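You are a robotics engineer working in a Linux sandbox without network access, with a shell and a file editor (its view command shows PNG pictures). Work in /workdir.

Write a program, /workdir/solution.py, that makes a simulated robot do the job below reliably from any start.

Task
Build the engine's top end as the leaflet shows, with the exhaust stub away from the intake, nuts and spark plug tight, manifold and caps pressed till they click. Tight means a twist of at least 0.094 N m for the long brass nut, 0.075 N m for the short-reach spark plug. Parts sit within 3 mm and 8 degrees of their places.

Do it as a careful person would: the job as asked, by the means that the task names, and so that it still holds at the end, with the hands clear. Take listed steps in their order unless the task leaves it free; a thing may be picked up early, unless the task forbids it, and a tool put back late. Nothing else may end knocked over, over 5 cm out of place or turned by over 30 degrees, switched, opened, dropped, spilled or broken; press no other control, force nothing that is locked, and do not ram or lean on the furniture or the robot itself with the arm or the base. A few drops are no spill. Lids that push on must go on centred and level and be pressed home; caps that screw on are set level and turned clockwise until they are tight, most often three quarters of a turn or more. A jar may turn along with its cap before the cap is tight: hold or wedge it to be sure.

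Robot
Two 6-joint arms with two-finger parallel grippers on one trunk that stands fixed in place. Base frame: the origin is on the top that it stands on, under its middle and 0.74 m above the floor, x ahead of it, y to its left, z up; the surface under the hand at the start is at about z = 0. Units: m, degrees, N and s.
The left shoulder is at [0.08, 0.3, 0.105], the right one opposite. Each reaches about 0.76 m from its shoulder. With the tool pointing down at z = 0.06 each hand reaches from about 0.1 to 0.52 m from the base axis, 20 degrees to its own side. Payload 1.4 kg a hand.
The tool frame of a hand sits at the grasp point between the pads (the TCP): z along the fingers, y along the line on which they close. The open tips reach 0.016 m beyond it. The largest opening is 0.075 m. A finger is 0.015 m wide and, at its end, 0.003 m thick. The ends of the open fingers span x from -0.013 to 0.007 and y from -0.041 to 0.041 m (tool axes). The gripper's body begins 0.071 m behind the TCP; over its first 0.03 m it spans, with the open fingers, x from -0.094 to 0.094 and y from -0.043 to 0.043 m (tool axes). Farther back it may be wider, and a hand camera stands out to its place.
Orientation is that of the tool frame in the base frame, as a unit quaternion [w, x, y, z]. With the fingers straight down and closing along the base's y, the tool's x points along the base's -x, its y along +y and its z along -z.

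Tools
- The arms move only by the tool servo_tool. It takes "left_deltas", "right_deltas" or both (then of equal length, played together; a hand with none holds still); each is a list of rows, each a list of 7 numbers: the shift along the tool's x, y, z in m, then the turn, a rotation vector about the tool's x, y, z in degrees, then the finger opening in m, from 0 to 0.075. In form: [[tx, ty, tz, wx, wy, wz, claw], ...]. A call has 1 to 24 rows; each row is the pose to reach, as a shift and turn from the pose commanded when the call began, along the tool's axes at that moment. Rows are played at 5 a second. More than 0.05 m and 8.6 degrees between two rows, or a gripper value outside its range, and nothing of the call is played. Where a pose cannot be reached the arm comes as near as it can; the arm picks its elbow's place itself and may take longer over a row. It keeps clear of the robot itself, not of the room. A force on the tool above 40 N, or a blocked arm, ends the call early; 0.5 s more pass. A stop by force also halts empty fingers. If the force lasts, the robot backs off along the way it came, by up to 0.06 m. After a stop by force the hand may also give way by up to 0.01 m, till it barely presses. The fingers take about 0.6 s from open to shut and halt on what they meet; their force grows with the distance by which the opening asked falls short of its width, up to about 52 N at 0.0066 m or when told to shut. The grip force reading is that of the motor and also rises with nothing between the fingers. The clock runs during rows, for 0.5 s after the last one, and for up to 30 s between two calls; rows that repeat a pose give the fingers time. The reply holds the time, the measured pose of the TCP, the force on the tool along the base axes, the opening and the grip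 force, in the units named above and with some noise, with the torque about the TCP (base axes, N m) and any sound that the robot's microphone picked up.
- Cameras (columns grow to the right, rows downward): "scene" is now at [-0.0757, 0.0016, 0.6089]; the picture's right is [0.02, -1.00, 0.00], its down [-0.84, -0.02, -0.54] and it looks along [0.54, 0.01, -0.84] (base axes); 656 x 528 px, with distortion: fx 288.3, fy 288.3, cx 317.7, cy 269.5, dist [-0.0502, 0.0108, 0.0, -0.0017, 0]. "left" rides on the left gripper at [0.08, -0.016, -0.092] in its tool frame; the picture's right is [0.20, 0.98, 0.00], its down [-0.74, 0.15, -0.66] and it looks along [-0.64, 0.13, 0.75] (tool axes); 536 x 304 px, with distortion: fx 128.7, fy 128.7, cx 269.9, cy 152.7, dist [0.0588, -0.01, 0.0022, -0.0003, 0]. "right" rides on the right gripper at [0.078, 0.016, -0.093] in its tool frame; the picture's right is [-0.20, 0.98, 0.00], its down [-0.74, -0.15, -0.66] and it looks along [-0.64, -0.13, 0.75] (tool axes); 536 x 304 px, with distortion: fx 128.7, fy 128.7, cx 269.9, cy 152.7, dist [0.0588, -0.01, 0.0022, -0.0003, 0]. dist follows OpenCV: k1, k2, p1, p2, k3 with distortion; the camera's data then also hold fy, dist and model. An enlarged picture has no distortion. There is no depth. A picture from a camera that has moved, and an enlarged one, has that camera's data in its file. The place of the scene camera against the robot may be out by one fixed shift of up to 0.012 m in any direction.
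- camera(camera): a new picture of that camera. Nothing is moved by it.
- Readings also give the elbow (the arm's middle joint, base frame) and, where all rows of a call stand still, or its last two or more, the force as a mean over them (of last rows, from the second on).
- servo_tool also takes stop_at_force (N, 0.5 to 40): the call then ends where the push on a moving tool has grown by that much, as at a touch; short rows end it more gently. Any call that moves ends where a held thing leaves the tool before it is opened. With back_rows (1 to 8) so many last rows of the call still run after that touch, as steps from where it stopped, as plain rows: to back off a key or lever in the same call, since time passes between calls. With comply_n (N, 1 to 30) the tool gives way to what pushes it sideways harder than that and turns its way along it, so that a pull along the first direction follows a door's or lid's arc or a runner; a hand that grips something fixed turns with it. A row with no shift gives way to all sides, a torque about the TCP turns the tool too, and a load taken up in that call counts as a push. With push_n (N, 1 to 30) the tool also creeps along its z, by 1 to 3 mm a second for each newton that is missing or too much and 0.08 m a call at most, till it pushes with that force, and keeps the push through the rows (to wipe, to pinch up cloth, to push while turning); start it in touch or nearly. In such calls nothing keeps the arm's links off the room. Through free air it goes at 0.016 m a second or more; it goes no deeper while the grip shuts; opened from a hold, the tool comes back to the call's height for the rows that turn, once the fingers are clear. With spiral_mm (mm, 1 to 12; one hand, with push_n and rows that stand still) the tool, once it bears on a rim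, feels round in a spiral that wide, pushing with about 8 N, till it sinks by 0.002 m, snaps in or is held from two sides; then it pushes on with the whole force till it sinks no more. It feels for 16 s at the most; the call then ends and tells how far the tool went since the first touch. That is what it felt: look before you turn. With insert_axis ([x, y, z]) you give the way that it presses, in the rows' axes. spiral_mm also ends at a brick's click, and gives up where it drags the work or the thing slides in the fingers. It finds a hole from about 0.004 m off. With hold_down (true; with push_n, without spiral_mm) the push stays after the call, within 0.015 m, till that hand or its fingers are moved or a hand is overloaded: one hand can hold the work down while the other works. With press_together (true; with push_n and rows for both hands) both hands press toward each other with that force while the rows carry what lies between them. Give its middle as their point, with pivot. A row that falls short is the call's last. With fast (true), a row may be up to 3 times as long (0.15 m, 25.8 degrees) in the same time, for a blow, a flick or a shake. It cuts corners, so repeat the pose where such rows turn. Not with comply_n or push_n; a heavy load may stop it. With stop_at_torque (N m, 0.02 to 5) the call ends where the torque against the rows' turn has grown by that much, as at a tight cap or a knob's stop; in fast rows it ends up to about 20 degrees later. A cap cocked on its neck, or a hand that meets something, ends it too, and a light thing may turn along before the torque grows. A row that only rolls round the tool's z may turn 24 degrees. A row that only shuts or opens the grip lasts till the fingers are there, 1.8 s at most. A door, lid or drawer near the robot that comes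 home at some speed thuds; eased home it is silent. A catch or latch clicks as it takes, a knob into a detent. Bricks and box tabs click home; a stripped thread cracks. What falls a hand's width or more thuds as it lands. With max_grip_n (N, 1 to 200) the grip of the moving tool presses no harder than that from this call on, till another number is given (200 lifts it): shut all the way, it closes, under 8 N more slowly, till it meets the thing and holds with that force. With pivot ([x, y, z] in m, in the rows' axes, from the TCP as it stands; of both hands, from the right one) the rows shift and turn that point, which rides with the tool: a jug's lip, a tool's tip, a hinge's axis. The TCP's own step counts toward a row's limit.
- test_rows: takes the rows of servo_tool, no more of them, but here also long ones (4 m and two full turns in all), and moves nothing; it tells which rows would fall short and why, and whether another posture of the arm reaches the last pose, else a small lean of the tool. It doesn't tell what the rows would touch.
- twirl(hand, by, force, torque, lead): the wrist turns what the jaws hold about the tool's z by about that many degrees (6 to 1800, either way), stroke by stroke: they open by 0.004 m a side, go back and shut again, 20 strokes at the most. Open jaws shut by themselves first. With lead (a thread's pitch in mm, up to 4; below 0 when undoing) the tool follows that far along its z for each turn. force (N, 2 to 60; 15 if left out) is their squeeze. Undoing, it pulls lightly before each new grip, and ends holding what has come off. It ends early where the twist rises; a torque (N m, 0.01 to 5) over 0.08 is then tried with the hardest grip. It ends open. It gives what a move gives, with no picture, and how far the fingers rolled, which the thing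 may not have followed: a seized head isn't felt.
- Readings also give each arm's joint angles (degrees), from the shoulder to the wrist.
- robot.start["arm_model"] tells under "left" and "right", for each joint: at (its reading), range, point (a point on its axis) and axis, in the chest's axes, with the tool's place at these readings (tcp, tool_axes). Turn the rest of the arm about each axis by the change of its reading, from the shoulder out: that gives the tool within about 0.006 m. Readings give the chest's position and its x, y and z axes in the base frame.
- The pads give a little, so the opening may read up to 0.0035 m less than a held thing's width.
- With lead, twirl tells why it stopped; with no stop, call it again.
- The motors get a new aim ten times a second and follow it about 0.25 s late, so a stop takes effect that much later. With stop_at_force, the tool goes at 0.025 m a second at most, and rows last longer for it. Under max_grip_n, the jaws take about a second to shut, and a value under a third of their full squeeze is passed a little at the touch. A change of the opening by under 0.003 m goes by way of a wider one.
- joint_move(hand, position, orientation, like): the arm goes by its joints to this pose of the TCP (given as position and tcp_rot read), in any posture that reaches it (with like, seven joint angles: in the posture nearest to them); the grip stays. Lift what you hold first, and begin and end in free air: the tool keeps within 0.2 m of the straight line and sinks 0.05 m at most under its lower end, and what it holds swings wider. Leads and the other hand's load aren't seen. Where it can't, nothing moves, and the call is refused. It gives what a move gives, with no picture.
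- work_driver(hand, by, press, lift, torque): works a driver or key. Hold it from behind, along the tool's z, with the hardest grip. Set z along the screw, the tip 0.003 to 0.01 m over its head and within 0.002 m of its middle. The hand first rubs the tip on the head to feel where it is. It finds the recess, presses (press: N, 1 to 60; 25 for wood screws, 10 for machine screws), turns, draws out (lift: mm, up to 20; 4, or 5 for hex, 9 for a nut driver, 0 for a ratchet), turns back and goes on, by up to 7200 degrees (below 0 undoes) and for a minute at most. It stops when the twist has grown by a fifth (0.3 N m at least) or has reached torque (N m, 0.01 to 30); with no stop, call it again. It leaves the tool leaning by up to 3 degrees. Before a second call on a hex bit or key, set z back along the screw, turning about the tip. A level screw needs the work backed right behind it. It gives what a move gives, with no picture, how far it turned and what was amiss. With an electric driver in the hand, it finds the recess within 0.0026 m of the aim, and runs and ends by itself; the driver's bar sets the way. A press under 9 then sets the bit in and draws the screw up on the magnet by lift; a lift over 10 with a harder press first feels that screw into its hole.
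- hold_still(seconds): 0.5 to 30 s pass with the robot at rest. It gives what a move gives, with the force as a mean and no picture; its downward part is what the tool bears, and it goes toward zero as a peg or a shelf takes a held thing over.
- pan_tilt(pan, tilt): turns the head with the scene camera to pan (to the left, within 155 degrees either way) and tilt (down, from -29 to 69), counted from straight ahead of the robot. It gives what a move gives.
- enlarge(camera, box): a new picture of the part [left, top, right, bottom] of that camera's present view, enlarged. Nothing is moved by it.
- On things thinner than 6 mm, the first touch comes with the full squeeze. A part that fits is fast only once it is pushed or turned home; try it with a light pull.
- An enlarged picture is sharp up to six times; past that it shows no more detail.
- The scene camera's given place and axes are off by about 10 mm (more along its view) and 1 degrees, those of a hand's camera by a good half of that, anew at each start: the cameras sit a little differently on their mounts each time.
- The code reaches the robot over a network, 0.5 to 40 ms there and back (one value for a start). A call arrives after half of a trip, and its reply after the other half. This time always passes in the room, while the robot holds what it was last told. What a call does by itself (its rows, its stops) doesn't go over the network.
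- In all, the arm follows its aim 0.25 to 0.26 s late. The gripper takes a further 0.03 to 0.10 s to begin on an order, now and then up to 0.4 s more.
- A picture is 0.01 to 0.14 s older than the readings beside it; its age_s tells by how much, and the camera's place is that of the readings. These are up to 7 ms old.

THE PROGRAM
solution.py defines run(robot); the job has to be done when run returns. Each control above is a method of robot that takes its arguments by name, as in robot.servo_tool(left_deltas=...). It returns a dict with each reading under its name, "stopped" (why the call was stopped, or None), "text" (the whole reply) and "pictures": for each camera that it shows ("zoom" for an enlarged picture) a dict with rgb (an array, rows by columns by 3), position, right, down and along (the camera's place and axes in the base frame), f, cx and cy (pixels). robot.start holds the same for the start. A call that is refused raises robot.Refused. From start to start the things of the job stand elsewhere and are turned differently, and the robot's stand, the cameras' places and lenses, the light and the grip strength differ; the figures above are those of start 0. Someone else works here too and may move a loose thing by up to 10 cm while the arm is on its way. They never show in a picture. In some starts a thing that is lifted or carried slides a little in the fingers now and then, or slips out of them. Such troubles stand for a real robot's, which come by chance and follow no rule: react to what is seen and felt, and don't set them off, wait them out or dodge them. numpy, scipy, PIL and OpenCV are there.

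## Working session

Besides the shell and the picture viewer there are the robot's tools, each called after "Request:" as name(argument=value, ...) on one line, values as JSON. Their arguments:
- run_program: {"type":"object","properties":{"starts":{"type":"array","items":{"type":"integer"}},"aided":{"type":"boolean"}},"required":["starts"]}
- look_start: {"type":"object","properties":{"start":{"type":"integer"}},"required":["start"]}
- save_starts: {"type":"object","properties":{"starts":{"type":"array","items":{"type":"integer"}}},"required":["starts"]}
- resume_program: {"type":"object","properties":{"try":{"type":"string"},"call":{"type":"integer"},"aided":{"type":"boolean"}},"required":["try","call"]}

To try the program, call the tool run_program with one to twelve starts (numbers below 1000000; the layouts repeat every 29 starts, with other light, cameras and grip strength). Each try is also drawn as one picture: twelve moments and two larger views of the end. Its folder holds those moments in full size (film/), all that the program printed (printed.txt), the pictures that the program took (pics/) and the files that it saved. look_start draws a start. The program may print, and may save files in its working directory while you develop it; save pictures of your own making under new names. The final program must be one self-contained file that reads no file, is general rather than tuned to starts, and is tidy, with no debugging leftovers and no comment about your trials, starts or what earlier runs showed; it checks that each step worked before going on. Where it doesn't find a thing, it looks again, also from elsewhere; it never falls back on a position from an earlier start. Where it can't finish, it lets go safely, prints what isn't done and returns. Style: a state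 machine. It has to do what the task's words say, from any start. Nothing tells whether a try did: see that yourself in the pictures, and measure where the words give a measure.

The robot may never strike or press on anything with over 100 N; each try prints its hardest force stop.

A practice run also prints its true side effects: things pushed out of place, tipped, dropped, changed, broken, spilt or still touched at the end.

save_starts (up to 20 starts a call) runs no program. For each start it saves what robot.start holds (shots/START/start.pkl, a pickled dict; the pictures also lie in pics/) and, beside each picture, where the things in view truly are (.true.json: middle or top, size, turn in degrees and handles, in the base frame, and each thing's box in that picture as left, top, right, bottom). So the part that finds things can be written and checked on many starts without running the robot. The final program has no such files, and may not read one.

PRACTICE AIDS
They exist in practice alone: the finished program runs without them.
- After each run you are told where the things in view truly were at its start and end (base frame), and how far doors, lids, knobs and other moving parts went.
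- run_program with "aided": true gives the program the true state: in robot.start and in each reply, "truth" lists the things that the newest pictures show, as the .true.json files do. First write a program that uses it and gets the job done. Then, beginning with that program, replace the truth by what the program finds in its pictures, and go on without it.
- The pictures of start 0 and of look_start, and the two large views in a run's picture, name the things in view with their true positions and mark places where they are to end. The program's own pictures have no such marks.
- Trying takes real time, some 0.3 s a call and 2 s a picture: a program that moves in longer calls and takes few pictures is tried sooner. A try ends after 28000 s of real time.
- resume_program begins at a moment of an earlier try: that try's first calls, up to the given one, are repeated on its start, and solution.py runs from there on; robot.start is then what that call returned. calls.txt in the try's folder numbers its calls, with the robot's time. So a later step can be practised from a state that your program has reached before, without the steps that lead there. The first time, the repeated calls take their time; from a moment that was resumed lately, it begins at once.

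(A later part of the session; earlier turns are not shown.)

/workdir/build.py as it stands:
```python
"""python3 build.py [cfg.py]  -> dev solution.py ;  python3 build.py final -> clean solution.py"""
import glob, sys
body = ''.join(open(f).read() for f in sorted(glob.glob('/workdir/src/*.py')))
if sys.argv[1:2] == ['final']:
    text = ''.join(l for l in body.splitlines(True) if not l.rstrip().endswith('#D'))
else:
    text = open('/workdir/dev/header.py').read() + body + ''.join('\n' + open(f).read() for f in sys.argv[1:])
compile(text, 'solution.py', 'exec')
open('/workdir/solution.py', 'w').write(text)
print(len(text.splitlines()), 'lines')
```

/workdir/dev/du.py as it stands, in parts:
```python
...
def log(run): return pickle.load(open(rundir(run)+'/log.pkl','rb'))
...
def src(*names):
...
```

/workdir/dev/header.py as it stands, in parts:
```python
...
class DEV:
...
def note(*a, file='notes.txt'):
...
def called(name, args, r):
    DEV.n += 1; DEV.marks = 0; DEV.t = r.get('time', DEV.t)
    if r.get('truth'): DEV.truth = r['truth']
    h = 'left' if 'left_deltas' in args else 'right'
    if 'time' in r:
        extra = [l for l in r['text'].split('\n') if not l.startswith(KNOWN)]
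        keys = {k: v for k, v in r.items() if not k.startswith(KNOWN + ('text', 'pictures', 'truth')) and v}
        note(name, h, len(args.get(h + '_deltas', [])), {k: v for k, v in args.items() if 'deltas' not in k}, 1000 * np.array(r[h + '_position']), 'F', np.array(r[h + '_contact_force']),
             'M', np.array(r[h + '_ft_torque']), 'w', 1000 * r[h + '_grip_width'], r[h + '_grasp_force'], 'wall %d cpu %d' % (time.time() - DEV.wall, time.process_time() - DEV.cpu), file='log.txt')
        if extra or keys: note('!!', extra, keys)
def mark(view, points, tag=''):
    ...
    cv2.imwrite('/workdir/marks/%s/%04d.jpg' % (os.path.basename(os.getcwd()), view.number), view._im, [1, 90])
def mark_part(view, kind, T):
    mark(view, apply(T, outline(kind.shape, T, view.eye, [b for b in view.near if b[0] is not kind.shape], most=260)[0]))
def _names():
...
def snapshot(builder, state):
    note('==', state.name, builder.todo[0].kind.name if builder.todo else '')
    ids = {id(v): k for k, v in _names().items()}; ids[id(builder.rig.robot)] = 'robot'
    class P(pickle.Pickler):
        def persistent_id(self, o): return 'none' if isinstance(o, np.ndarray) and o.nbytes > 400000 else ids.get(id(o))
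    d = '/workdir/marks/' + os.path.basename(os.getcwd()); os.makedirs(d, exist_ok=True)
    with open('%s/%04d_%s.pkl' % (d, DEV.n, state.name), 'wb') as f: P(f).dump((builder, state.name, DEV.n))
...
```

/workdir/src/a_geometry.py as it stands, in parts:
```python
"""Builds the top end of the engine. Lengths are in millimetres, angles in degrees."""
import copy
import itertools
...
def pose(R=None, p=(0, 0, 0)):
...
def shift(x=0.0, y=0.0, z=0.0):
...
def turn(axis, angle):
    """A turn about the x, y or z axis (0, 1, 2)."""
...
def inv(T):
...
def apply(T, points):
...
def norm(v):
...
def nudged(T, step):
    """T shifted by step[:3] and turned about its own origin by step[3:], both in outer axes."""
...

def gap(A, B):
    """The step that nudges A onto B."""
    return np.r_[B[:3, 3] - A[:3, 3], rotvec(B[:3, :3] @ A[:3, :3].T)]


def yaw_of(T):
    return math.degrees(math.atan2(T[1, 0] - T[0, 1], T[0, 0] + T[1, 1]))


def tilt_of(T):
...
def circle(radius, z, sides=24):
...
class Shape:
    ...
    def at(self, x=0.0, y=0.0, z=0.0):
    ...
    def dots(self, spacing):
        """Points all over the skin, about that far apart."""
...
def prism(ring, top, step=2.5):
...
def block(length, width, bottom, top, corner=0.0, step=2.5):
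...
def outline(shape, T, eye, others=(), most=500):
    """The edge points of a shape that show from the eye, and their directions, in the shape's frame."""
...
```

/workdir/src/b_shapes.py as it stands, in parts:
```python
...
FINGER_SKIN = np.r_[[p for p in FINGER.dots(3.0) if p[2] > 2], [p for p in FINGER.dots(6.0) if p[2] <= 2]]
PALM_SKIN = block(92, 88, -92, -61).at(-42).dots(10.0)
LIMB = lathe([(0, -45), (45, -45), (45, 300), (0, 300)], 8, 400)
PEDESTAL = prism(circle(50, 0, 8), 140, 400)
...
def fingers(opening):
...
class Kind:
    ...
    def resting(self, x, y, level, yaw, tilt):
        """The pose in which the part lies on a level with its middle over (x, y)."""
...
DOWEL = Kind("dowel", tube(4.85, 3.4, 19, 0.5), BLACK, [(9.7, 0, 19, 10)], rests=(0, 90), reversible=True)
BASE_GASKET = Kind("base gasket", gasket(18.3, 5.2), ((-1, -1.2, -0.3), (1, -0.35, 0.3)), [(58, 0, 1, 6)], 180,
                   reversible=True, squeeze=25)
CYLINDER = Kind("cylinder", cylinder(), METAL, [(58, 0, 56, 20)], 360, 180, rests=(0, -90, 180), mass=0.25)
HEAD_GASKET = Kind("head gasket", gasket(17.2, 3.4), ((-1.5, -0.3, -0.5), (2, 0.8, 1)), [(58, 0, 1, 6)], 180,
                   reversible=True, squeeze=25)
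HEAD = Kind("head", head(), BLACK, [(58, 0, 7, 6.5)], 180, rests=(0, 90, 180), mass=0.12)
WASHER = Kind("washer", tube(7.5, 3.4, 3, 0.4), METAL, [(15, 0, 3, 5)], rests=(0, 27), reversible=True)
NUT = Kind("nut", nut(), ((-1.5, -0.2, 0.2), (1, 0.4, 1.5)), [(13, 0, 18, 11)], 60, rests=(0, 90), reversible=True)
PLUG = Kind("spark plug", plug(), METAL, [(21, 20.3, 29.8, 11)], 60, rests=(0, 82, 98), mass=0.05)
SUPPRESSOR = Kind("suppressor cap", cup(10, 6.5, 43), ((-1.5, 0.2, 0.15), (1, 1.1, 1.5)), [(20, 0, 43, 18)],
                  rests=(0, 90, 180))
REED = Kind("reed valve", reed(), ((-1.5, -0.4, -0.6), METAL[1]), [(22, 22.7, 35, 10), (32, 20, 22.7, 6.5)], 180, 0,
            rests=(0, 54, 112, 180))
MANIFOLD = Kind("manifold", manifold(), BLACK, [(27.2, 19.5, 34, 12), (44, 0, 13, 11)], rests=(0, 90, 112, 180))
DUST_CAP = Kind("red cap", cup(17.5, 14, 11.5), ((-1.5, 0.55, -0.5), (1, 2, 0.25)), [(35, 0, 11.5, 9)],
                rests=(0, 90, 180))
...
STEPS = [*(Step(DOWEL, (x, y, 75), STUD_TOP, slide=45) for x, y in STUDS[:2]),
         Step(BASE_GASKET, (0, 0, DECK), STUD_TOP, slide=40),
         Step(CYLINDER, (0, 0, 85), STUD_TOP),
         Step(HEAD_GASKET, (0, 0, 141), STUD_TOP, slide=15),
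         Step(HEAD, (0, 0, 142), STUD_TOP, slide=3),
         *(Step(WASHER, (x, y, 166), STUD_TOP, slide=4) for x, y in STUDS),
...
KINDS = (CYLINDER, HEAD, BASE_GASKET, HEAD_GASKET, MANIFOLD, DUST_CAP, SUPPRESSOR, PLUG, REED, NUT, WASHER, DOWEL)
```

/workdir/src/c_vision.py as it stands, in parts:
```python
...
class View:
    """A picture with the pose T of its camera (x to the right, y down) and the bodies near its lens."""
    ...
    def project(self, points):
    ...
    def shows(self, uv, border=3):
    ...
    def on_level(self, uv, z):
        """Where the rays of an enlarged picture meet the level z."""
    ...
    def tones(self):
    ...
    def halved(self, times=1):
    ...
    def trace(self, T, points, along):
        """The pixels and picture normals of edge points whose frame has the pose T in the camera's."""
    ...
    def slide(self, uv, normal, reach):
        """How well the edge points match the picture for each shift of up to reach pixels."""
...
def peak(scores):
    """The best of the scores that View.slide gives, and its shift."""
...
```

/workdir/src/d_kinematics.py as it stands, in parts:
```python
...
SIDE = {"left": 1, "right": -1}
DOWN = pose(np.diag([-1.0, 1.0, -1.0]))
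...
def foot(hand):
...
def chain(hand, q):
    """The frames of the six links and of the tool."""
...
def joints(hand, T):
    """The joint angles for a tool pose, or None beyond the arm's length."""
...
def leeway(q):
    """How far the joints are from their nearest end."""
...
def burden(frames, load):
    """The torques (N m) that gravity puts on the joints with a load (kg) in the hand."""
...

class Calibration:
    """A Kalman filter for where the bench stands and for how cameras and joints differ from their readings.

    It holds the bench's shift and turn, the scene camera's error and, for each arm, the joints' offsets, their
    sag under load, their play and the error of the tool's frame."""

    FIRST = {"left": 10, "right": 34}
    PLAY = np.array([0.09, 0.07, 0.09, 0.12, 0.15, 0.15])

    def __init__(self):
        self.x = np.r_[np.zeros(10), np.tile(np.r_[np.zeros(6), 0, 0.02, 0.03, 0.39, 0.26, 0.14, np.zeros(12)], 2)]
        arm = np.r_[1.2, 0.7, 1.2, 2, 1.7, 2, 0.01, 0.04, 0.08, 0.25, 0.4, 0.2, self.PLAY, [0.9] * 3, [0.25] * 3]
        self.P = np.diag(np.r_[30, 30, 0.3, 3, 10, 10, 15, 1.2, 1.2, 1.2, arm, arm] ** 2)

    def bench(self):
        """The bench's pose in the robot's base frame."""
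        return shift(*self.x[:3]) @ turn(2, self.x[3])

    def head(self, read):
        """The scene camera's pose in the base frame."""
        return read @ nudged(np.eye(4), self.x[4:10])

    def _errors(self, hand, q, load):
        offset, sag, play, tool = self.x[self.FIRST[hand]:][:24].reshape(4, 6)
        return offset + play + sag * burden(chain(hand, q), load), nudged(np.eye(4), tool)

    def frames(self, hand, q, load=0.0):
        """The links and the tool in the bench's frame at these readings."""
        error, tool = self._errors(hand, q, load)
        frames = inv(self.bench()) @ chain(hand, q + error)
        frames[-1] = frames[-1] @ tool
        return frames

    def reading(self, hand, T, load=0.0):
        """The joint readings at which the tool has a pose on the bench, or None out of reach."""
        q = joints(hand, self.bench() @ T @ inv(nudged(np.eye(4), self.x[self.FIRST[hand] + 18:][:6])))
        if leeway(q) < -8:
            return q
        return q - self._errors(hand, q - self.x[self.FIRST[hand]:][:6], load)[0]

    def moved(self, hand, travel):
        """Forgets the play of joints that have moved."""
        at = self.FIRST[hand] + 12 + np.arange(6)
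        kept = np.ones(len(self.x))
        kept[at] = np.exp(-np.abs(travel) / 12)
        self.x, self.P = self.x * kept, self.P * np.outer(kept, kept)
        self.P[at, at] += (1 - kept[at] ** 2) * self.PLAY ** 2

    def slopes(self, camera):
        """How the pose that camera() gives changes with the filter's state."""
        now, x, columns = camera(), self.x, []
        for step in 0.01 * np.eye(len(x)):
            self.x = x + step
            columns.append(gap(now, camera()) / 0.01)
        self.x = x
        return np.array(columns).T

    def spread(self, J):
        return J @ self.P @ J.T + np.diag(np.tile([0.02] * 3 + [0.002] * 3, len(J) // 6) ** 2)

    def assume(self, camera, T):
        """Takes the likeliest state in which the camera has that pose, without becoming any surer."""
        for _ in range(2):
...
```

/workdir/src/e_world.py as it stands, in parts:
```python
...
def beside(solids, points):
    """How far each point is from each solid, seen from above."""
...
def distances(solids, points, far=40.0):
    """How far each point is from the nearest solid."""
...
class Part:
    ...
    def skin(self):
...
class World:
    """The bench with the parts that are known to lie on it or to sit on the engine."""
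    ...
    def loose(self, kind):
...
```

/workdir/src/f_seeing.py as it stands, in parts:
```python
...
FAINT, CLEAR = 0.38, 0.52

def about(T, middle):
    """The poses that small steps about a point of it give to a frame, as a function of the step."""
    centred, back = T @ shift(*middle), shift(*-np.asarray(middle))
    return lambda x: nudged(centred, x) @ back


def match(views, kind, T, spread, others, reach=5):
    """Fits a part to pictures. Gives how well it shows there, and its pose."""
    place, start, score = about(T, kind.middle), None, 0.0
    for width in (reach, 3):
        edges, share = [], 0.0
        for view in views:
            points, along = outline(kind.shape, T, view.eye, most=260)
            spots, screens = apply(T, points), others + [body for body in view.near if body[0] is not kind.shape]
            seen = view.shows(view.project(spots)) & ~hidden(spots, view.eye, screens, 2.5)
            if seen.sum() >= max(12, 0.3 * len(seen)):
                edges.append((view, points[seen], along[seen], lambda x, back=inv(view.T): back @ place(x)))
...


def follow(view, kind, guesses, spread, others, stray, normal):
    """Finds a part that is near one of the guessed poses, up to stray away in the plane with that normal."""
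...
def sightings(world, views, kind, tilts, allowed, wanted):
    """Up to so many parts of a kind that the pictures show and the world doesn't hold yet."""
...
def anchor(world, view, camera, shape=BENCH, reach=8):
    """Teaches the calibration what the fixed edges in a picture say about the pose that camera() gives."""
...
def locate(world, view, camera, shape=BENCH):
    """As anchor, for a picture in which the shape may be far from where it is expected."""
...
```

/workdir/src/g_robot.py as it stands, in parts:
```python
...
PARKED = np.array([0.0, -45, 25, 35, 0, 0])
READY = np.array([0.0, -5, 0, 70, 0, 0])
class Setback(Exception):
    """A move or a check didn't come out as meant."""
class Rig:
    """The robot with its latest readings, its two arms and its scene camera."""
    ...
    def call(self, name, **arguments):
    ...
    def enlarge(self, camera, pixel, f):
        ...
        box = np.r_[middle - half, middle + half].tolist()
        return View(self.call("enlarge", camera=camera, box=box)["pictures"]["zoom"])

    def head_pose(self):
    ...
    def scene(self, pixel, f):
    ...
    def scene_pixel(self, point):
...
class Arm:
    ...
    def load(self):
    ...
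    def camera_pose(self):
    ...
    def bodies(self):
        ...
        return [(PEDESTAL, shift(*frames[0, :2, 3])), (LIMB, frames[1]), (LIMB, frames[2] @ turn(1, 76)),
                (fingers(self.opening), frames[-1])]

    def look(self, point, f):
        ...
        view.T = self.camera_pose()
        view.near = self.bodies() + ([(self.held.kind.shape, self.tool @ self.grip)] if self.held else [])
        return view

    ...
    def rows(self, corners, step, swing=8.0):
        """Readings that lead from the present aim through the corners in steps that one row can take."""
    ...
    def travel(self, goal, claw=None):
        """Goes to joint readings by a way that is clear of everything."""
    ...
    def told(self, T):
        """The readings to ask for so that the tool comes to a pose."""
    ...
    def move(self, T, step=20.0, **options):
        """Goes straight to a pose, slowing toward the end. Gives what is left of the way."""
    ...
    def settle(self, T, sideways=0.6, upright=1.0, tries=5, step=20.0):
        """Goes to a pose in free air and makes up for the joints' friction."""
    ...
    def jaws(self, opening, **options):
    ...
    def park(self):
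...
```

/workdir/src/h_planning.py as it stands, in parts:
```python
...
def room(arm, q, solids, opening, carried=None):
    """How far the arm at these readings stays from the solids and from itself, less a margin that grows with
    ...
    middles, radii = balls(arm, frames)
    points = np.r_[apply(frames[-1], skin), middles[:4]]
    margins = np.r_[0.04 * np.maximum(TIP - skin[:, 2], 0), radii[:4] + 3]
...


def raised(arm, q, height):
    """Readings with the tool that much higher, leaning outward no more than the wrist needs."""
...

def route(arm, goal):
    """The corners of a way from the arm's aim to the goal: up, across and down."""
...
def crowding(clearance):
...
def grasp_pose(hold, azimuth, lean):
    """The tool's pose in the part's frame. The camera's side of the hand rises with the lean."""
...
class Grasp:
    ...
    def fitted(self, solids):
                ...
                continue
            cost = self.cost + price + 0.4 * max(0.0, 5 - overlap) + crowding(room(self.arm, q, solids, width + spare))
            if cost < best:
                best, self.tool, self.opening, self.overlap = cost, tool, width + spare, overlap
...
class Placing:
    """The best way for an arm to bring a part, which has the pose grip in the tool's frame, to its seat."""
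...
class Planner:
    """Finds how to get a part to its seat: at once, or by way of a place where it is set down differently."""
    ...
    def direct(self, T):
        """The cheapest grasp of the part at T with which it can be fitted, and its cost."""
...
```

```bash
cd /workdir
python3 - <<'E'
p='/workdir/src/d_kinematics.py'; s=open(p).read()
a=s.index('class Calibration'); b=s.index('    def moved(self, hand, travel)')
s=s[:a]+'''class Calibration:
    """A Kalman filter for where the bench stands and for how cameras and joints differ from their readings.

    It holds the bench's shift and turn, the scene camera's error and, for each arm, the joints' offsets, their
    sag under load, their play and the errors of the tool's frame and of the arm's stand."""

    FIRST = {"left": 10, "right": 40}
    PLAY = np.array([0.08, 0.06, 0.08, 0.1, 0.1, 0.12])
    TRUEST = np.array([0.0, 26, -15, 80, 0, 0])

    def __init__(self):
        mean = np.r_[np.zeros(7), 0.04, 0.07, 0.31, 0.6, 0.3, np.zeros(6), 1.2, 0, -1.8, 0, 0, 0, 0, 0, -2.4, 0, -0.8, 0]
        arm = np.diag(np.r_[0.45, 0.25, 0.3, 2.6, 1.8, 2.2, 0.01, 0.02, 0.04, 0.15, 0.3, 0.3, self.PLAY,
                            [0.8] * 3, [0.2] * 3, [1.0] * 3, [0.2] * 3])
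        for j in range(6):
            bent = self.TRUEST + arm[:6, j]
            arm[24:27, j] = (chain("left", self.TRUEST)[-1] - chain("left", bent)[-1])[:3, 3]
        self.x = np.r_[np.zeros(10), mean, mean]
        self.P = np.diag(np.r_[30, 30, 0.3, 3, 10, 10, 15, 1.2, 1.2, 1.2, np.zeros(60)] ** 2)
        self.P[10:40, 10:40] = self.P[40:, 40:] = arm @ arm.T
        self._ends = None, {}

    def bench(self):
        """The bench's pose in the robot's base frame."""
        return shift(*self.x[:3]) @ turn(2, self.x[3])

    def head(self, read):
        """The scene camera's pose in the base frame."""
        return read @ nudged(np.eye(4), self.x[4:10])

    def _arm(self, hand):
        if self._ends[0] is not self.x:
            self._ends = self.x, {}
        if hand not in self._ends[1]:
            offset, sag, play, tool, stand = self.x[self.FIRST[hand]:][:30].reshape(5, 6)
            stand = inv(self.bench()) @ about(np.eye(4), foot(hand) * (0, 1, 0))(stand)
            self._ends[1][hand] = stand, offset + play, sag, nudged(np.eye(4), tool)
        return self._ends[1][hand]

    def frames(self, hand, q, load=0.0):
        """The links and the tool in the bench's frame at these readings."""
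        stand, offset, sag, tool = self._arm(hand)
        frames = stand @ chain(hand, q + offset + sag * burden(chain(hand, q), load))
        frames[-1] = frames[-1] @ tool
        return frames

    def reading(self, hand, T, load=0.0):
        """The joint readings at which the tool has a pose on the bench, or None out of reach."""
        stand, offset, sag, tool = self._arm(hand)
        q = joints(hand, inv(stand) @ T @ inv(tool))
        if leeway(q) < -3:
            return None
        return q - offset - sag * burden(chain(hand, q - offset), load)

'''+s[b:]
open(p,'w').write(s)
p='/workdir/src/f_seeing.py'; s=open(p).read()
a=s.index('def about'); b=s.index('def match'); ab=s[a:b]; s=s[:a]+s[b:]; open(p,'w').write(s)
p='/workdir/src/a_geometry.py'; s=open(p).read(); s=s.replace('def gap(',ab+'def gap('); open(p,'w').write(s)
p='/workdir/src/g_robot.py'; s=open(p).read()
s=s.replace('''        return View(self.call("enlarge", camera=camera, box=box)["pictures"]["zoom"])
''','''        view = View(self.call("enlarge", camera=camera, box=box)["pictures"]["zoom"])
        view.number = DEV.n  #D
        return view
''')
open(p,'w').write(s)
E
cat > src/i_surveying.py <<'E'


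# ---------------------------------------------------------------- getting one's bearings

def find_mount(arm):
    """Finds where the hand's camera really sits from how it sees the fingers."""
    seen = []
    for opening in (70, 40, 10):
        arm.jaws(opening)
        view = arm.look(apply(arm.tool, (-5, 0, -25)), 300)
        seen.append((view, *outline(fingers(arm.opening), np.eye(4), arm.mount[:3, 3])))
    guesses = []
    for depth in range(-20, 21, 4):
        T = arm.given_mount @ shift(z=depth)
        score, moved = peak(sum(view.slide(*view.trace(inv(T), *edges), 45) for view, *edges in seen))
        guesses.append((score, T @ shift(*(-moved * (108 - depth) / view.f))))
    guess = max(guesses, key=lambda each: each[0])[1]
    fit = Fit([(*each, lambda x: inv(nudged(guess, x))) for each in seen], [8] * 3 + [0.3] * 3, 10)
    note("mount", arm.hand, fit.score, gap(arm.given_mount, nudged(guess, fit.x)))  #D
    if fit.score < FAINT:
        raise Setback("the fingers don't show in the hand's camera")
    arm.mount = nudged(guess, fit.x)


def find_bench(rig):
    """Places the bench roughly by the engine's blue plate, then finely by its edges and the robot's own feet."""
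    world, whole = rig.world, rig.lenses["scene"]
    spots = np.array([(x, y, 8.0) for x in range(100, 600, 4) for y in range(-350, 350, 4)])
    spots = spots[whole.shows(whole.project(spots))]
    u, v = whole.project(spots).round().astype(int).T
    blueness = whole.tones[v, u] @ (-1, 0, 1)
    blue = spots[blueness > 0.28 * np.median(blueness) + 0.72 * np.percentile(blueness, 99.5)]
    blue = blue[np.linalg.norm(blue - np.median(blue, 0), axis=1) < 150]
    if len(blue) < 100:
        raise Setback("the engine's plate isn't in view")
    world.calibration = calibration = Calibration(np.percentile(blue[:, 0], 2) + 60, np.percentile(blue[:, 1], 98) - 68)
    view = rig.scene(rig.scene_pixel((-100, -30, 0)), 430)
    if not locate(world, view, rig.head_pose):
        raise Setback("the engine isn't in view")
    base = world.base
    view.near = []
    locate(world, view, lambda: base @ calibration.head(whole.read), sum(FOOTING).moved(base))


def find_leaflet(rig):
    view = rig.scene(rig.scene_pixel((260, 0, 100)), 600)
    found = []
    for y, yaw in itertools.product((-80, 0, 80), range(-12, 13, 3)):
        T = shift(215, y) @ turn(2, yaw)
        edges, small = outline(LEAFLET, T, view.eye), view.halved()
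        moved = peak(small.slide(*small.trace(inv(view.T) @ T, *edges), 25))[1]
        middle = apply(T, edges[0]).mean(0)
        T = shift(*small.on_level(small.project(middle) + moved, middle[2]) - middle) @ T
        fit = Fit([(view, *edges, lambda x: inv(view.T) @ nudged(T, x))], (30, 30, 1, 0.1, 1, 5), 14)
        found.append((fit.score, nudged(T, fit.x)))
    score, T = max(found, key=lambda each: each[0])
    note("leaflet", score, gap(np.eye(4), T))  #D
    mark(view, apply(T, edges[0]))  #D
    if score < FAINT:
        raise Setback("the leaflet isn't in view")
    rig.world.leaflet = shift(*T[:2, 3]) @ turn(2, yaw_of(T))


def scene_tiles(rig):
    """Overlapping enlargements of all of the table that the arms reach."""
    lens, f = rig.lenses["scene"], 1050
    size = np.array([lens.width, lens.height]) * lens.f / f
    tiles = []
    far, near = (rig.scene_pixel(apply(rig.world.base, (x, 0, 0)))[1] for x in (700, -70))
    for v in np.linspace(far + size[1] / 2, near - size[1] / 2, 3):
        for u in np.linspace(-1, 1, 4) * (min(0.95 * lens.f, lens.width / 2) - size[0] / 2) + lens.centre[0]:
            tiles.append(rig.scene((u, v), f))
    return tiles


def facing(arm, point, back, height, lean, roll=0.0):
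    """The tool's pose on the arm's side of a point, leaning toward it."""
    x, y, _ = point - apply(arm.world.base, foot(arm.hand))
    return (shift(*point) @ turn(2, math.degrees(math.atan2(y, x))) @ shift(-back, 0, height)
            @ turn(1, -lean) @ turn(2, roll) @ DOWN)


def find_arm(arm):
    """Learns an arm's errors by looking at the engine from two sides."""
    for learn, posture in ((locate, (60, 245, 28, 0)), (anchor, (130, 165, 20, 50 * SIDE[arm.hand]))):
        arm.travel(arm.told(facing(arm, np.zeros(3), *posture)), claw=60)
        if not learn(arm.world, arm.look((0, -15, 80), 250), arm.camera_pose):
            raise Setback("the hand's camera doesn't show the engine")
    arm.park()
E
python3 - <<'E'
p='/workdir/src/d_kinematics.py'; s=open(p).read()
s=s.replace("    def __init__(self):\n        mean","    def __init__(self, x=0.0, y=0.0):\n        mean").replace("self.x = np.r_[np.zeros(10), mean, mean]","self.x = np.r_[x, y, np.zeros(8), mean, mean]")
open(p,'w').write(s)
E
```

```text
(no output)
```

```bash
cd /workdir && python3 - <<'E'
p='/workdir/src/b_shapes.py'; s=open(p).read()
s=s.replace('''PALM_SKIN = block(92, 88, -92, -61).at(-42).dots(10.0)
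''','''PALM = block(92, 88, -92, -61, step=100).at(-42)
PALM_SKIN = PALM.dots(10.0)
WRIST = PALM + prism(circle(40, -205, 8), -92, 200).at(-44) + block(80, 30, -112, -88, step=100).at(35)
LENS = block(40, 40, -28, -2, step=100)
''')
open(p,'w').write(s)
p='/workdir/src/g_robot.py'; s=open(p).read()
s=s.replace('''                (fingers(self.opening), frames[-1])]''','''                (WRIST, frames[-1]), (LENS, frames[-1] @ self.mount), (fingers(self.opening), frames[-1])]''')
s=s.replace('''        view.near = self.bodies() + ([(self.held.kind.shape, self.tool @ self.grip)] if self.held else [])
''','''        view.near = [body for body in self.bodies() if body[0] not in (WRIST, LENS)]
''').replace('''(fingers(self.opening), frames[-1])]''','''(fingers(self.opening), frames[-1]),
                *([(self.held.kind.shape, frames[-1] @ self.grip)] if self.held else [])]''')
open(p,'w').write(s)
p='/workdir/src/a_geometry.py'; s=open(p).read()
s=s.replace('''def yaw_of''','''def spread_in(T, deviations):
    """The covariance of a step with these deviations along and about the axes of a pose."""
    axes = np.kron(np.eye(2), T[:3, :3]) * deviations
    return axes @ axes.T


def yaw_of''')
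open(p,'w').write(s)
E
cat > src/j_handling.py <<'E'


# ---------------------------------------------------------------- handling a part

UP = np.array([0.0, 0.0, 1.0])


def zoom_for(kind):
    return min(520.0, 12000 / kind.radius)


def refind(arm, part):
    """Looks at a loose part from close by and corrects its pose. Tells whether it is there."""
    world, kind = arm.world, part.kind
    view = arm.look(part.middle, min(380.0, 1.2 * zoom_for(kind)))
    anchor(world, view, arm.camera_pose)
    yaws = (0, -10, 10, -20, 20, 30) if kind.period or abs(part.T[2, 2]) < 0.99 else (0,)
    guesses = [about(part.T, kind.middle)(np.r_[np.zeros(5), yaw]) for yaw in yaws]
    rocking = 5 if kind.height < 2 else 0.3 if abs(part.T[2, 2]) > 0.99 else 3
    score, T = follow(view, kind, guesses, (4, 4, 1.2, rocking, rocking, 12), world.bodies(but=part), 18, UP)
    note("refind", kind.name, score, gap(part.T, T), "z", T[2, 3])  #D
    mark_part(view, kind, T)  #D
    if score > FAINT:
        part.T, part.score = T, score
    return score > FAINT


def clear_over(grasp, margin):
    """The grasp's pose, raised till the fingertips are that far above the part."""
    top = apply(grasp.T, grasp.kind.corners)[:, 2].max()
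    return shift(z=top + margin - apply(grasp.tool, FINGER_SKIN)[:, 2].min()) @ grasp.tool


def inspect(arm):
    """Measures how the held part sits in the fingers."""
    rig, world, kind = arm.rig, arm.world, arm.held.kind
    view = arm.look(apply(arm.tool @ arm.grip, kind.middle) - (0, 0, 8), zoom_for(kind))
    anchor(world, view, arm.camera_pose)
    T = arm.tool @ arm.grip
    spread = spread_in(arm.tool, (2, 0.25, 2, 0.4, 4, 0.4))
    guesses = [about(T, kind.middle)(np.r_[0, 0, 0, tilt * arm.tool[:3, 1]]) for tilt in (0, -8, 8, -18, 18)]
    score, T = follow(view, kind, guesses, spread, world.bodies(), 8, view.T[:3, 2])
    note("inspect", score, gap(arm.grip, inv(arm.tool) @ T))  #D
    far = rig.scene(rig.scene_pixel(apply(T, kind.middle) - (0, 0, 20)), 2200)
    anchor(world, far, rig.head_pose)
    view.T = arm.camera_pose()
    score, T = match([view, far], kind, T, spread, world.bodies())
    note("both", score, gap(arm.grip, inv(arm.tool) @ T))  #D
    mark_part(view, kind, T)  #D
    mark_part(far, kind, T)  #D
    if score < FAINT:
        raise Setback("the part doesn't show in the fingers")
    arm.grip = inv(arm.tool) @ T


class Fitter:
    """Moves a held part along the upright line through its seat."""

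    def __init__(self, arm, step, placing):
        self.arm, self.step, self.seat, self.release = arm, step, placing.seat, placing.release
        self.aside = np.zeros(2)

    def tool(self, height, aside=(0, 0), yaw=0.0):
        return shift(*(self.aside + aside), height) @ self.seat @ turn(2, yaw) @ inv(self.arm.grip)

    @property
    def offset(self):
        """Where the part is against its seat."""
        return gap(self.seat, self.arm.tool @ self.arm.grip)

    def enter(self, radius):
        """Lowers the part onto its guide. Where it lands beside that, lifts it and tries close by."""
        entry = self.step.entry
        for aside in [np.zeros(2)] * 2 + list(circle(radius, 0, 5)[:, :2]):
            self.arm.settle(self.tool(entry + 2.5, aside), 0.6, 1.5, 4)
            self.arm.move(self.tool(entry - 7, aside), 2.5)
            note("peck", aside, self.offset, "sunk", entry - self.offset[2])  #D
            if self.offset[2] < entry - 3:
                self.aside = self.offset[:2]
                return True
        self.arm.move(self.tool(entry + 6))
        return False

    def lower(self):
        """Slides the part down to where it is let go, and shakes it where it sticks."""
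        goal = self.release - (0 if self.release else 3)
        stuck = 0
        while self.offset[2] > self.release + 1.5:
            before = self.offset[2]
            height = max(goal, before - 14)
            if stuck:
                ring = circle(min(1.0 + stuck, 5), 0, 6)[:, :2]
                self.arm.play([self.arm.told(self.tool(max(goal, before - 6), aside)) for aside in (*ring, *ring, (0, 0))])
            else:
                self.arm.move(self.tool(height), 6)
            note("lower", stuck, self.offset)  #D
            stuck = 0 if self.offset[2] < before - 3 else stuck + 1
            if stuck > 6:
                return False
        return True
E
cat > src/k_builder.py <<'E'


# ---------------------------------------------------------------- the state machine

class State(enum.Enum):
    WAKE = "wake"
    SURVEY = "survey"
    CHOOSE = "choose"
    APPROACH = "approach"
    TAKE = "take"
    OFFER = "offer"
    INSERT = "insert"
    SCREW = "screw"
    PRESS = "press"
    RELEASE = "release"
    CHECK = "check"
    DONE = "done"


class Builder:
    """Each state is the method of that name. It does one thing and returns the state to go on with."""

    def __init__(self, robot):
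        self.world = World()
        self.rig = Rig(robot, self.world)
        self.todo = list(STEPS)
        self.arm = self.part = self.grasp = self.fitter = None
        self.shunned = []

    @property
    def step(self):
        return self.todo[0]

    def work(self, state):
        while state is not State.DONE:
            snapshot(self, state)  #D
            state = getattr(self, state.value)()

    def wake(self):
        rig = self.rig
        for arm in rig.arms:
            arm.play(arm.rows([READY], 45))
            find_mount(arm)
            arm.play(arm.rows([PARKED], 45))
        rig.call("pan_tilt", pan=0, tilt=64)
        rig.lenses["scene"] = View(rig.call("camera", camera="scene")["pictures"]["scene"])
        find_bench(rig)
        find_leaflet(rig)
        return State.SURVEY

    def survey(self):
        world, views = self.world, scene_tiles(self.rig)
        for view in views:
            anchor(world, view, self.rig.head_pose)
        for view in views:
            view.T = self.rig.head_pose()
        for kind in KINDS:
            solids = world.solids()
            solids = solids[solids[:, 7] > 35]
            wanted = sum(step.kind is kind for step in STEPS) - len(world.loose(kind))
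            found = sightings(world, views, kind, (0,), lambda spots, margin: beside(solids, spots).min(0) > -margin, wanted)
            world.parts += found
            for part in found:  #D
                note("found", kind.name, part.score, part.middle, yaw_of(part.T), tilt_of(part.T))  #D
        for arm in self.rig.arms:
            find_arm(arm)
        return State.CHOOSE

    def choose(self):
        if not self.todo:
            for arm in self.rig.arms:
                arm.park()
            return State.DONE
        self.part = max(self.world.loose(self.step.kind), key=lambda part: part.score)
        cost, self.grasp = Planner(self.world, self.rig.arms, self.step, self.part, self.shunned).direct(self.part.T)
        self.arm = self.grasp.arm
        note("plan", cost, self.arm.hand, self.grasp.azimuth, self.grasp.lean, self.grasp.opening, self.grasp.overlap)  #D
        return State.APPROACH

    def approach(self):
        arm = self.arm
        for other in self.rig.arms:
            if other is not arm:
                other.park()
        arm.travel(arm.told(clear_over(self.grasp, 18)), claw=self.grasp.opening)
        if not refind(arm, self.part):
            raise Setback("the part isn't where it was")
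        cost, self.grasp = Planner(self.world, [arm], self.step, self.part, self.shunned).direct(self.part.T)
        note("plan", cost, self.arm.hand, self.grasp.azimuth, self.grasp.lean, self.grasp.opening, self.grasp.overlap)  #D
        if norm(gap(arm.tool, clear_over(self.grasp, 18))) > 25:
            return State.APPROACH
        return State.TAKE

    def take(self):
        arm, grasp, part = self.arm, self.grasp, self.part
        arm.claw = grasp.opening
        arm.settle(clear_over(grasp, 4), 1.0, 3.0, 3)
        arm.settle(grasp.tool, 0.8, 0.9, 4, 10)
        arm.jaws(0, max_grip_n=part.kind.squeeze)
        nominal = inv(grasp_pose(grasp.hold, grasp.azimuth, grasp.lean))
        note("closed", arm.opening, gap(nominal, inv(arm.tool) @ grasp.T))  #D
        if not -4.5 < arm.opening - grasp.hold[0] < 2.5:
            raise Setback("the fingers missed the part")
        self.world.parts.remove(part)
        arm.held, arm.grip = part, nudged(nominal, gap(nominal, inv(arm.tool) @ grasp.T) * (1, 0, 1, 0, 1, 0))
        arm.move(shift(z=25) @ arm.tool, 8)
        return State.OFFER

    def offer(self):
        arm, step = self.arm, self.step
        placing = Placing(arm, step, arm.grip, self.grasp.hold[0], self.world.solids())
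        note("placing", placing.cost, yaw_of(placing.seat), placing.release)  #D
        self.fitter = Fitter(arm, step, placing)
        arm.travel(arm.told(self.fitter.tool(step.entry + Placing.ABOVE)))
        anchor(self.world, arm.look(step.seat[:3, 3] * (1, 1, 0.7), 220), arm.camera_pose)
        return State.INSERT

    def insert(self):
        for radius in (1.0, 1.8):
            inspect(self.arm)
            if self.fitter.enter(radius):
                break
        else:
            raise Setback("the part doesn't find its guide")
        if self.step.finish != "lay":
            return State(self.step.finish)
        if not self.fitter.lower():
            note("STUCK")  #D
        return State.RELEASE

    def release(self):
        arm, part = self.arm, self.part
        part.T = arm.tool @ arm.grip
        arm.jaws(self.grasp.hold[0] + 7, max_grip_n=200)
        arm.held = None
        note("released", gap(self.fitter.seat, part.T))  #D
        self.world.parts.append(part)
        arm.move(self.fitter.tool(self.step.entry + Placing.ABOVE), 15)
        return State.CHECK

    def check(self):
        arm, part, seat = self.arm, self.part, self.fitter.seat
        part.T = seat
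        view = arm.look(part.middle, 1.2 * zoom_for(part.kind))
        anchor(self.world, view, arm.camera_pose)
        score, T = match([view], part.kind, seat, (0.4, 0.4, 3, 1, 1, 1), self.world.bodies(but=part), 10)
        note("check", part.kind.name, score, gap(seat, T))  #D
        mark_part(view, part.kind, T)  #D
        part.seat = self.todo.pop(0)
        return State.CHOOSE


def run(robot):
    Builder(robot).work(State.WAKE)
E
sed -i 's/^import copy$/import copy\nimport enum/' src/a_geometry.py
cat > dev/cfg.py <<'E'
def run(robot):
    b = Builder(robot)
    b.todo = STEPS[:10] if DEV.start < 29 else STEPS[16:17]
    try: b.work(State.WAKE)
    except Exception: note(traceback.format_exc()); print(traceback.format_exc()[-600:])
E
python3 build.py dev/cfg.py
cat > dev/p1.py <<'E'
exec(open('/workdir/dev/header.py').read())
from du import *
src(); DEV.out=print
st=pickle.load(open('/workdir/shots/0/start.pkl','rb'))
class R: start=st
b=Builder(R); W=b.world; W.calibration=Calibration(310.7,5.5); W.leaflet=shift(225,-25)
for a in b.rig.arms: a.aim=a.q=PARKED
arm=b.rig.arms[0]
for arm in b.rig.arms:
  for post in ((60, 245, 28, 0),(130, 165, 20, 50 * SIDE[arm.hand])):
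    q=arm.told(facing(arm,np.zeros(3),*post)); t=time.time(); r=route(arm,q); print(q,len(r),len(arm.rows(r,45)),time.time()-t)
P={DOWEL:(-30,-390,0),BASE_GASKET:(-42,185,17),CYLINDER:(115,118,0),HEAD_GASKET:(-52,285,17),HEAD:(82,408,0),WASHER:(34,252,17),NUT:(117,-118,0),PLUG:(135,-82,0),SUPPRESSOR:(-50,-230,9),REED:(-5,-268,9),MANIFOLD:(120,-200,0),DUST_CAP:(-130,-350,0)}
for step in STEPS:
    k=step.kind; part=Part(k,k.resting(*P[k],90,0),1); W.parts.append(part); t=time.time()
    c,g=Planner(W,b.rig.arms,step,part,[]).direct(part.T)
    if g:
        pl=Placing(g.arm,step,inv(g.tool)@g.T,g.hold[0],W.solids(but=part))
        note(k.name,c,g.arm.hand,g.azimuth,g.lean,g.opening,g.overlap,g.arm.reading(g.tool),pl.cost,pl.release,g.arm.reading(shift(z=step.entry+9)@pl.seat@inv(g.T)@g.tool),time.time()-t)
    else: note(k.name,'none',time.time()-t)
    part.T=step.seat; part.seat=step
E
cd dev && python3 p1.py
```

```text
1791 linesTraceback (most recent call last):
  File "/workdir/dev/p1.py", line 11, in <module>
    q=arm.told(facing(arm,np.zeros(3),*post)); t=time.time(); r=route(arm,q); print(q,len(r),len(arm.rows(r,45)),time.time()-t)
                                                                ~~~~~^^^^^^^
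  File "/workdir/src/h_planning.py", line 64, in route
    raise Setback("no clear way")
Setback: no clear way
```

```bash
cd /workdir/dev && sed -n '1,8p' p1.py > p0.py && cat > t1.py <<'E'
exec(open('p0.py').read())
S=W.solids()
for q in (PARKED,READY,arm.told(facing(arm,np.zeros(3),60,245,28,0))):
    print(q,room(arm,q,S,75), arm.frames(q)[-1][:3,3])
print(S[S[:,7]>100].round(1))
E
python3 t1.py
```

```text
[  0. -45.  25.  35.   0.   0.] -5.0 [  5.823  294.5    324.0925]
[ 0. -5.  0. 70.  0.  0.] -5.0 [ 40.3083 294.5    213.3395]
[-48.7369   2.118  -14.0915  73.6645  -0.9378   0.4761] -5.0 [-38.9085  45.7055 245.003 ]
[[   0.     0.     1.     0.     0.     0.    16.5  121.2]
 [  20.   -26.     1.     0.     0.     0.     3.   178. ]
 [ -20.    26.     1.     0.     0.     0.     3.   178. ]
 [  20.    26.     1.     0.     0.     0.     3.   178. ]
 [ -20.   -26.     1.     0.     0.     0.     3.   178. ]
 [   0.  -740.     0.     1.    50.  1000.     0.  2000. ]
 [ 475.     0.     0.     1.  1000.    50.     0.  2000. ]
 [-310.7   -5.5    1.     0.     0.     0.    42.   130. ]
 [-318.7   -5.5    1.     0.     0.     0.    24.   330. ]
 [-360.7   -5.5    1.     0.     0.     0.    40.   700. ]
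 [-250.7 -305.5    1.     0.     0.     0.    45.   140. ]
 [-250.7  294.5    1.     0.     0.     0.    45.   140. ]
 [ 347.   -25.     0.     1.   217.5   75.     0.   104.4]
 [ 352.   -25.     0.     1.   217.5   70.     0.   121.8]
 [ 357.   -25.     0.     1.   217.5   65.     0.   139.2]
 [ 362.   -25.     0.     1.   217.5   60.     0.   156.6]
 [ 367.   -25.     1.    -0.    55.   217.5    0.   174. ]
 [ 372.   -25.     0.     1.   217.5   50.     0.   191.4]
 [ 377.   -25.     0.     1.   217.5   45.     0.   208.8]
 [ 382.   -25.     0.     1.   217.5   40.     0.   226.2]
 [ 387.   -25.     0.     1.   217.5   35.     0.   243.6]
 [ 392.   -25.     0.     1.   217.5   30.     0.   261. ]]
```

```bash
cd /workdir && python3 - <<'E'
p='/workdir/src/h_planning.py'; s=open(p).read()
a=s.index('    points = np.r_[apply(frames[-1], skin), middles[:4]]'); b=s.index('def raised')
s=s[:a]+'''    points = apply(frames[-1], skin)
    apart = np.r_[distances(solids, points, 25.0), distances(solids, middles, 70.0)]
    x, y, z = apply(inv(frames[1]), np.r_[points, middles[:4]]).T
    apart[:len(x)] = np.minimum(apart[:len(x)], np.sqrt(x * x + y * y + (z - np.clip(z, 0, 264)) ** 2) - 42)
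    return float((apart - np.r_[0.04 * np.maximum(TIP - skin[:, 2], 0), radii + 4]).min())


'''+s[b:]
s=s.replace('''            cost = self.cost + price + 0.4 * max(0.0, 5 - overlap) + crowding(room(self.arm, q, solids, width + spare))
''','''            clearance = min(room(self.arm, q, solids, width + spare), apply(tool @ self.arm.mount, (0, 0, -12))[2] - 30)
            cost = self.cost + price + 0.4 * max(0.0, 5 - overlap) + crowding(clearance)
''')
open(p,'w').write(s)
E
cd dev; python3 p1.py
```

```text
[-48.7369   2.118  -14.0915  73.6645  -0.9378   0.4761] 1 9 0.0272371768951416
[-40.21   -13.2722  18.2095  65.18    -3.7055 -41.3472] 1 10 0.021929264068603516
[ 49.7818   3.9702 -16.0698  73.7696   0.941   -0.4618] 1 9 0.030127763748168945
[ 41.5544 -11.5078  16.8436  64.7427   3.6134  41.6449] 1 10 0.021815061569213867
0 0s dowel 1.78 right 240 25 23.70 9.74 [-23.8 31.1 8.08 76.0 2.35 5.79] 1.19 3.75 [28.9 16.3 -16.0 83.2 24.7 105.3] 0.27
0 0s dowel 1.83 right 240 25 23.70 9.74 [-23.8 31.1 8.08 76.0 2.35 5.79] 1.24 3.75 [70.0 16.5 -16.7 80.7 -22.8 -111.7] 0.22
0 0s base gasket 2.91 left 180 -20 72 6.00 [-23.5 -7.18 42.8 46.2 -18.7 65.1] 2.44 32.00 [-47.3 22.7 -30.7 82.7 -14.0 40.8] 0.08
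0 0s cylinder 1.84 left 180 -30 72 20.00 [-19.2 24.7 1.43 53.0 -28.6 68.1] 0.86 0.00 [-43.8 18.5 -32.9 82.3 -21.7 41.8] 0.02
0 0s head gasket 1.09 left 180 -20 72 6.00 [2.24 -11.3 46.0 56.3 -20.0 92.4] 0.50 0.00 [-47.3 22.7 -30.7 82.7 -14.0 40.8] 0.02
0 0s head 4.88 left 0 -20 65 2.50 [16.0 19.1 15.4 49.8 19.5 -73.0] 1.22 0.00 [-47.3 23.9 -34.7 85.5 -14.0 40.8] 0.05
0 0s washer 1.40 left 195 -20 29 5.00 [-5.19 4.62 30.7 47.6 -18.9 68.6] 0.92 4.00 [-49.5 29.7 -41.5 81.5 0.95 -4.40] 0.15
0 0s washer 1.05 left 195 -15 29 5.00 [-8.11 6.09 28.9 49.1 -13.9 66.2] 0.73 4.00 [-48.7 17.4 -24.2 81.5 0.38 -3.74] 0.18
0 0s washer 1.36 left 195 -20 29 5.00 [-5.19 4.62 30.7 47.6 -18.9 68.6] 0.88 4.00 [-44.2 18.6 -25.1 76.3 -0.81 0.58] 0.18
0 0s washer 1.37 left 195 -20 29 5.00 [-5.19 4.62 30.7 47.6 -18.9 68.6] 0.89 4.00 [-53.4 22.2 -30.3 77.8 -2.88 6.03] 0.19
0 0s nut 0.75 right 300 -20 27 11.00 [26.7 25.5 6.61 37.7 1.47 -2.97] 0.37 0.00 [45.4 21.6 -31.6 79.7 0.41 0.54] 0.04
0 0s nut 0.76 right 300 -20 27 11.00 [26.7 25.5 6.61 37.7 1.47 -2.97] 0.38 0.00 [54.3 25.9 -38.0 81.8 2.57 -5.13] 0.04
0 0s nut 1.12 right 300 -25 27 11.00 [26.6 21.4 13.5 29.9 1.78 -2.95] 0.57 0.00 [50.7 26.2 -37.3 75.8 -1.83 5.38] 0.04
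0 0s nut 0.73 right 300 -20 27 11.00 [26.7 25.5 6.61 37.7 1.47 -2.97] 0.34 0.00 [50.1 14.6 -22.2 77.3 -1.16 4.96] 0.04
0 0s spark plug 0.78 right 300 -20 35 11.00 [29.9 31.8 -5.85 43.8 0.41 0.04] 0.37 0.00 [50.3 23.3 -34.1 80.5 -1.22 5.16] 0.04
0 0s suppressor cap 1.64 right 285 -30 34 18.00 [21.9 -30.4 55.9 34.7 -3.17 6.09] 0.83 0.00 [50.6 20.0 -43.2 83.0 -2.28 5.18] 0.13
0 0s reed valve 0.20 right 315 0 36 10.00 [13.9 6.57 25.4 58.2 0.19 -31.1] 0.18 0.00 [33.7 15.9 -4.37 78.4 0.46 78.7] 0.37
0 0s manifold 0.29 right 285 0 41.20 12.00 [15.7 38.3 -16.4 68.1 0.22 0.69] 0.17 0.00 [34.4 18.5 -7.85 79.3 0.46 64.3] 0.25
0 0s red cap 0.21 right 225 0 49 9.00 [-26.2 -17.1 54.0 53.3 -0.35 18.8] 0.18 0.00 [33.7 16.0 -5.70 79.7 0.46 78.7] 0.16
```

```bash
cd /workdir && python3 - <<'E'
p='dev/header.py'; s=open(p).read()
s=s.replace('''def mark_part(view, kind, T):
''','''TRUE = {'dowel': 'hollow', 'nut': 'long', 'washer': 'thick', 'base gasket': 'green', 'head gasket': 'copper', 'cylinder': 'finned', 'head': 'cylinder', 'suppressor cap': 'orange', 'reed valve': 'reed', 'spark plug': 'short', 'manifold': 'intake', 'red cap': 'red'}
def mark_part(view, kind, T):
    ts = [(apply(DEV.world.base, 1000 * np.array(t['centre'])) - apply(T, kind.middle), t) for t in DEV.truth or [] if t['name'].startswith(TRUE[kind.name])]
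    if ts:
        d, t = min(ts, key=lambda e: norm(e[0])); note('   truth-est', d, 'z', t['foot_top_z'], 'tilt', t['tilt'], 'yaw', t['yaw'])
''').replace("    note('==', state.name","    DEV.world = builder.world\n    note('==', state.name").replace("    if r.get('truth'): DEV.truth = r['truth']","    if r.get('pictures'): DEV.truth = r.get('truth')")
open(p,'w').write(s)
E
python3 build.py dev/cfg.py
```

```text
1796 lines
```

Request:
run_program(starts=[0,29], aided=true)

```text
start 0: the program ran to its end; ended at 210 s after 194 calls; force stops 0; side effects: none; picture: runs/009_start0/film.png
truly, at the start (base frame, m): hollow dowel middle [0.487, -0.166, 0.01], turned 64.0 degrees; hollow dowel middle [0.28, -0.385, 0.019], turned -111.0 degrees; green base gasket middle [0.269, 0.19, 0.018], turned -86.0 degrees; finned cylinder middle [0.425, 0.123, 0.028], turned 174.0 degrees; copper head gasket middle [0.258, 0.29, 0.018], turned -90.0 degrees; cylinder head middle [0.393, 0.413, 0.012], turned -84.0 degrees; thick head washer middle [0.333, 0.321, 0.014], turned -89.0 degrees; thick head washer middle [0.344, 0.258, 0.019], turned -90.0 degrees; thick head washer middle [0.345, 0.211, 0.019], turned -90.0 degrees; thick head washer middle [0.329, 0.158, 0.011], turned -91.0 degrees; reed valve middle [0.305, -0.263, 0.027], turned 134.0 degrees; long brass nut middle [0.428, -0.113, 0.009], turned -100.0 degrees; long brass nut middle [0.352, -0.438, 0.009], turned -122.0 degrees; long brass nut middle [0.521, -0.385, 0.009], turned -32.0 degrees; long brass nut middle [0.357, -0.056, 0.017], turned 15.0 degrees; short-reach spark plug middle [0.446, -0.077, 0.034], turned 176.0 degrees
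truly, at the end (base frame, m): hollow dowel middle [0.33, -0.021, 0.089], turned 78.0 degrees; hollow dowel middle [0.29, 0.031, 0.089], turned 107.0 degrees; green base gasket middle [0.311, 0.004, 0.085], turned -90.0 degrees; finned cylinder middle [0.425, 0.123, 0.028], turned 174.0 degrees; copper head gasket middle [0.258, 0.29, 0.018], turned -90.0 degrees; cylinder head middle [0.393, 0.413, 0.012], turned -84.0 degrees; thick head washer middle [0.333, 0.321, 0.014], turned -89.0 degrees; thick head washer middle [0.344, 0.258, 0.019], turned -90.0 degrees; thick head washer middle [0.345, 0.211, 0.019], turned -90.0 degrees; thick head washer middle [0.329, 0.158, 0.011], turned -91.0 degrees; reed valve middle [0.305, -0.263, 0.027], turned 134.0 degrees; long brass nut middle [0.428, -0.113, 0.009], turned -100.0 degrees; long brass nut middle [0.352, -0.438, 0.009], turned -122.0 degrees; long brass nut middle [0.521, -0.385, 0.009], turned -32.0 degrees; long brass nut middle [0.357, -0.056, 0.017], turned 15.0 degrees; short-reach spark plug middle [0.446, -0.077, 0.034], turned 176.0 degrees
Traceback (most recent call last):
  File "solution.py", line 1795, in run
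    try: b.work(State.WAKE)
         ~~~~~~^^^^^^^^^^^^
  File "solution.py", line 1673, in work
    state = getattr(self, state.value)()
  File "solution.py", line 1721, in approach
    arm.travel(arm.told(clear_over(self.grasp, 18)), claw=self.grasp.opening)
               ~~~~~~~~^^^^^^^^^^^^^^^^^^^^^^^^^^^^
  File "solution.py", line 1223, in told
    raise Setback("a pose is out of reach")
<run_path>.Setback: a pose is out of reach

start 29: the program ran to its end; ended at 51 s after 48 calls; force stops 0; side effects: te reed is still touched; picture: runs/009_start29/film.png
truly, at the start (base frame, m): hollow dowel middle [0.487, -0.166, 0.01], turned 64.0 degrees; hollow dowel middle [0.28, -0.385, 0.019], turned -111.0 degrees; green base gasket middle [0.269, 0.19, 0.018], turned -86.0 degrees; finned cylinder middle [0.425, 0.123, 0.028], turned 174.0 degrees; copper head gasket middle [0.258, 0.29, 0.018], turned -90.0 degrees; cylinder head middle [0.393, 0.413, 0.012], turned -84.0 degrees; thick head washer middle [0.333, 0.321, 0.014], turned -89.0 degrees; thick head washer middle [0.344, 0.258, 0.019], turned -90.0 degrees; thick head washer middle [0.345, 0.211, 0.019], turned -90.0 degrees; thick head washer middle [0.329, 0.158, 0.011], turned -91.0 degrees; reed valve middle [0.305, -0.263, 0.027], turned 134.0 degrees; long brass nut middle [0.428, -0.113, 0.009], turned -100.0 degrees; long brass nut middle [0.352, -0.438, 0.009], turned -122.0 degrees; long brass nut middle [0.521, -0.385, 0.009], turned -32.0 degrees; long brass nut middle [0.357, -0.056, 0.017], turned 15.0 degrees; short-reach spark plug middle [0.446, -0.077, 0.034], turned 176.0 degrees
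truly, at the end (base frame, m): hollow dowel middle [0.487, -0.166, 0.01], turned 64.0 degrees; hollow dowel middle [0.28, -0.385, 0.019], turned -111.0 degrees; green base gasket middle [0.269, 0.19, 0.018], turned -86.0 degrees; finned cylinder middle [0.425, 0.123, 0.028], turned 174.0 degrees; copper head gasket middle [0.258, 0.29, 0.018], turned -90.0 degrees; cylinder head middle [0.393, 0.413, 0.012], turned -84.0 degrees; thick head washer middle [0.333, 0.321, 0.014], turned -89.0 degrees; thick head washer middle [0.344, 0.258, 0.019], turned -90.0 degrees; thick head washer middle [0.345, 0.211, 0.019], turned -90.0 degrees; thick head washer middle [0.329, 0.158, 0.011], turned -91.0 degrees; reed valve middle [0.304, -0.262, 0.027], turned 137.0 degrees; long brass nut middle [0.428, -0.113, 0.009], turned -100.0 degrees; long brass nut middle [0.352, -0.438, 0.009], turned -122.0 degrees; long brass nut middle [0.521, -0.385, 0.009], turned -32.0 degrees; long brass nut middle [0.357, -0.056, 0.017], turned 15.0 degrees; short-reach spark plug middle [0.446, -0.077, 0.034], turned 176.0 degrees
Traceback (most recent call last):
  File "solution.py", line 1795, in run
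    try: b.work(State.WAKE)
         ~~~~~~^^^^^^^^^^^^
  File "solution.py", line 1673, in work
    state = getattr(self, state.value)()
  File "solution.py", line 1739, in take
    raise Setback("the fingers missed the part")
<run_path>.Setback: the fingers missed the part
```

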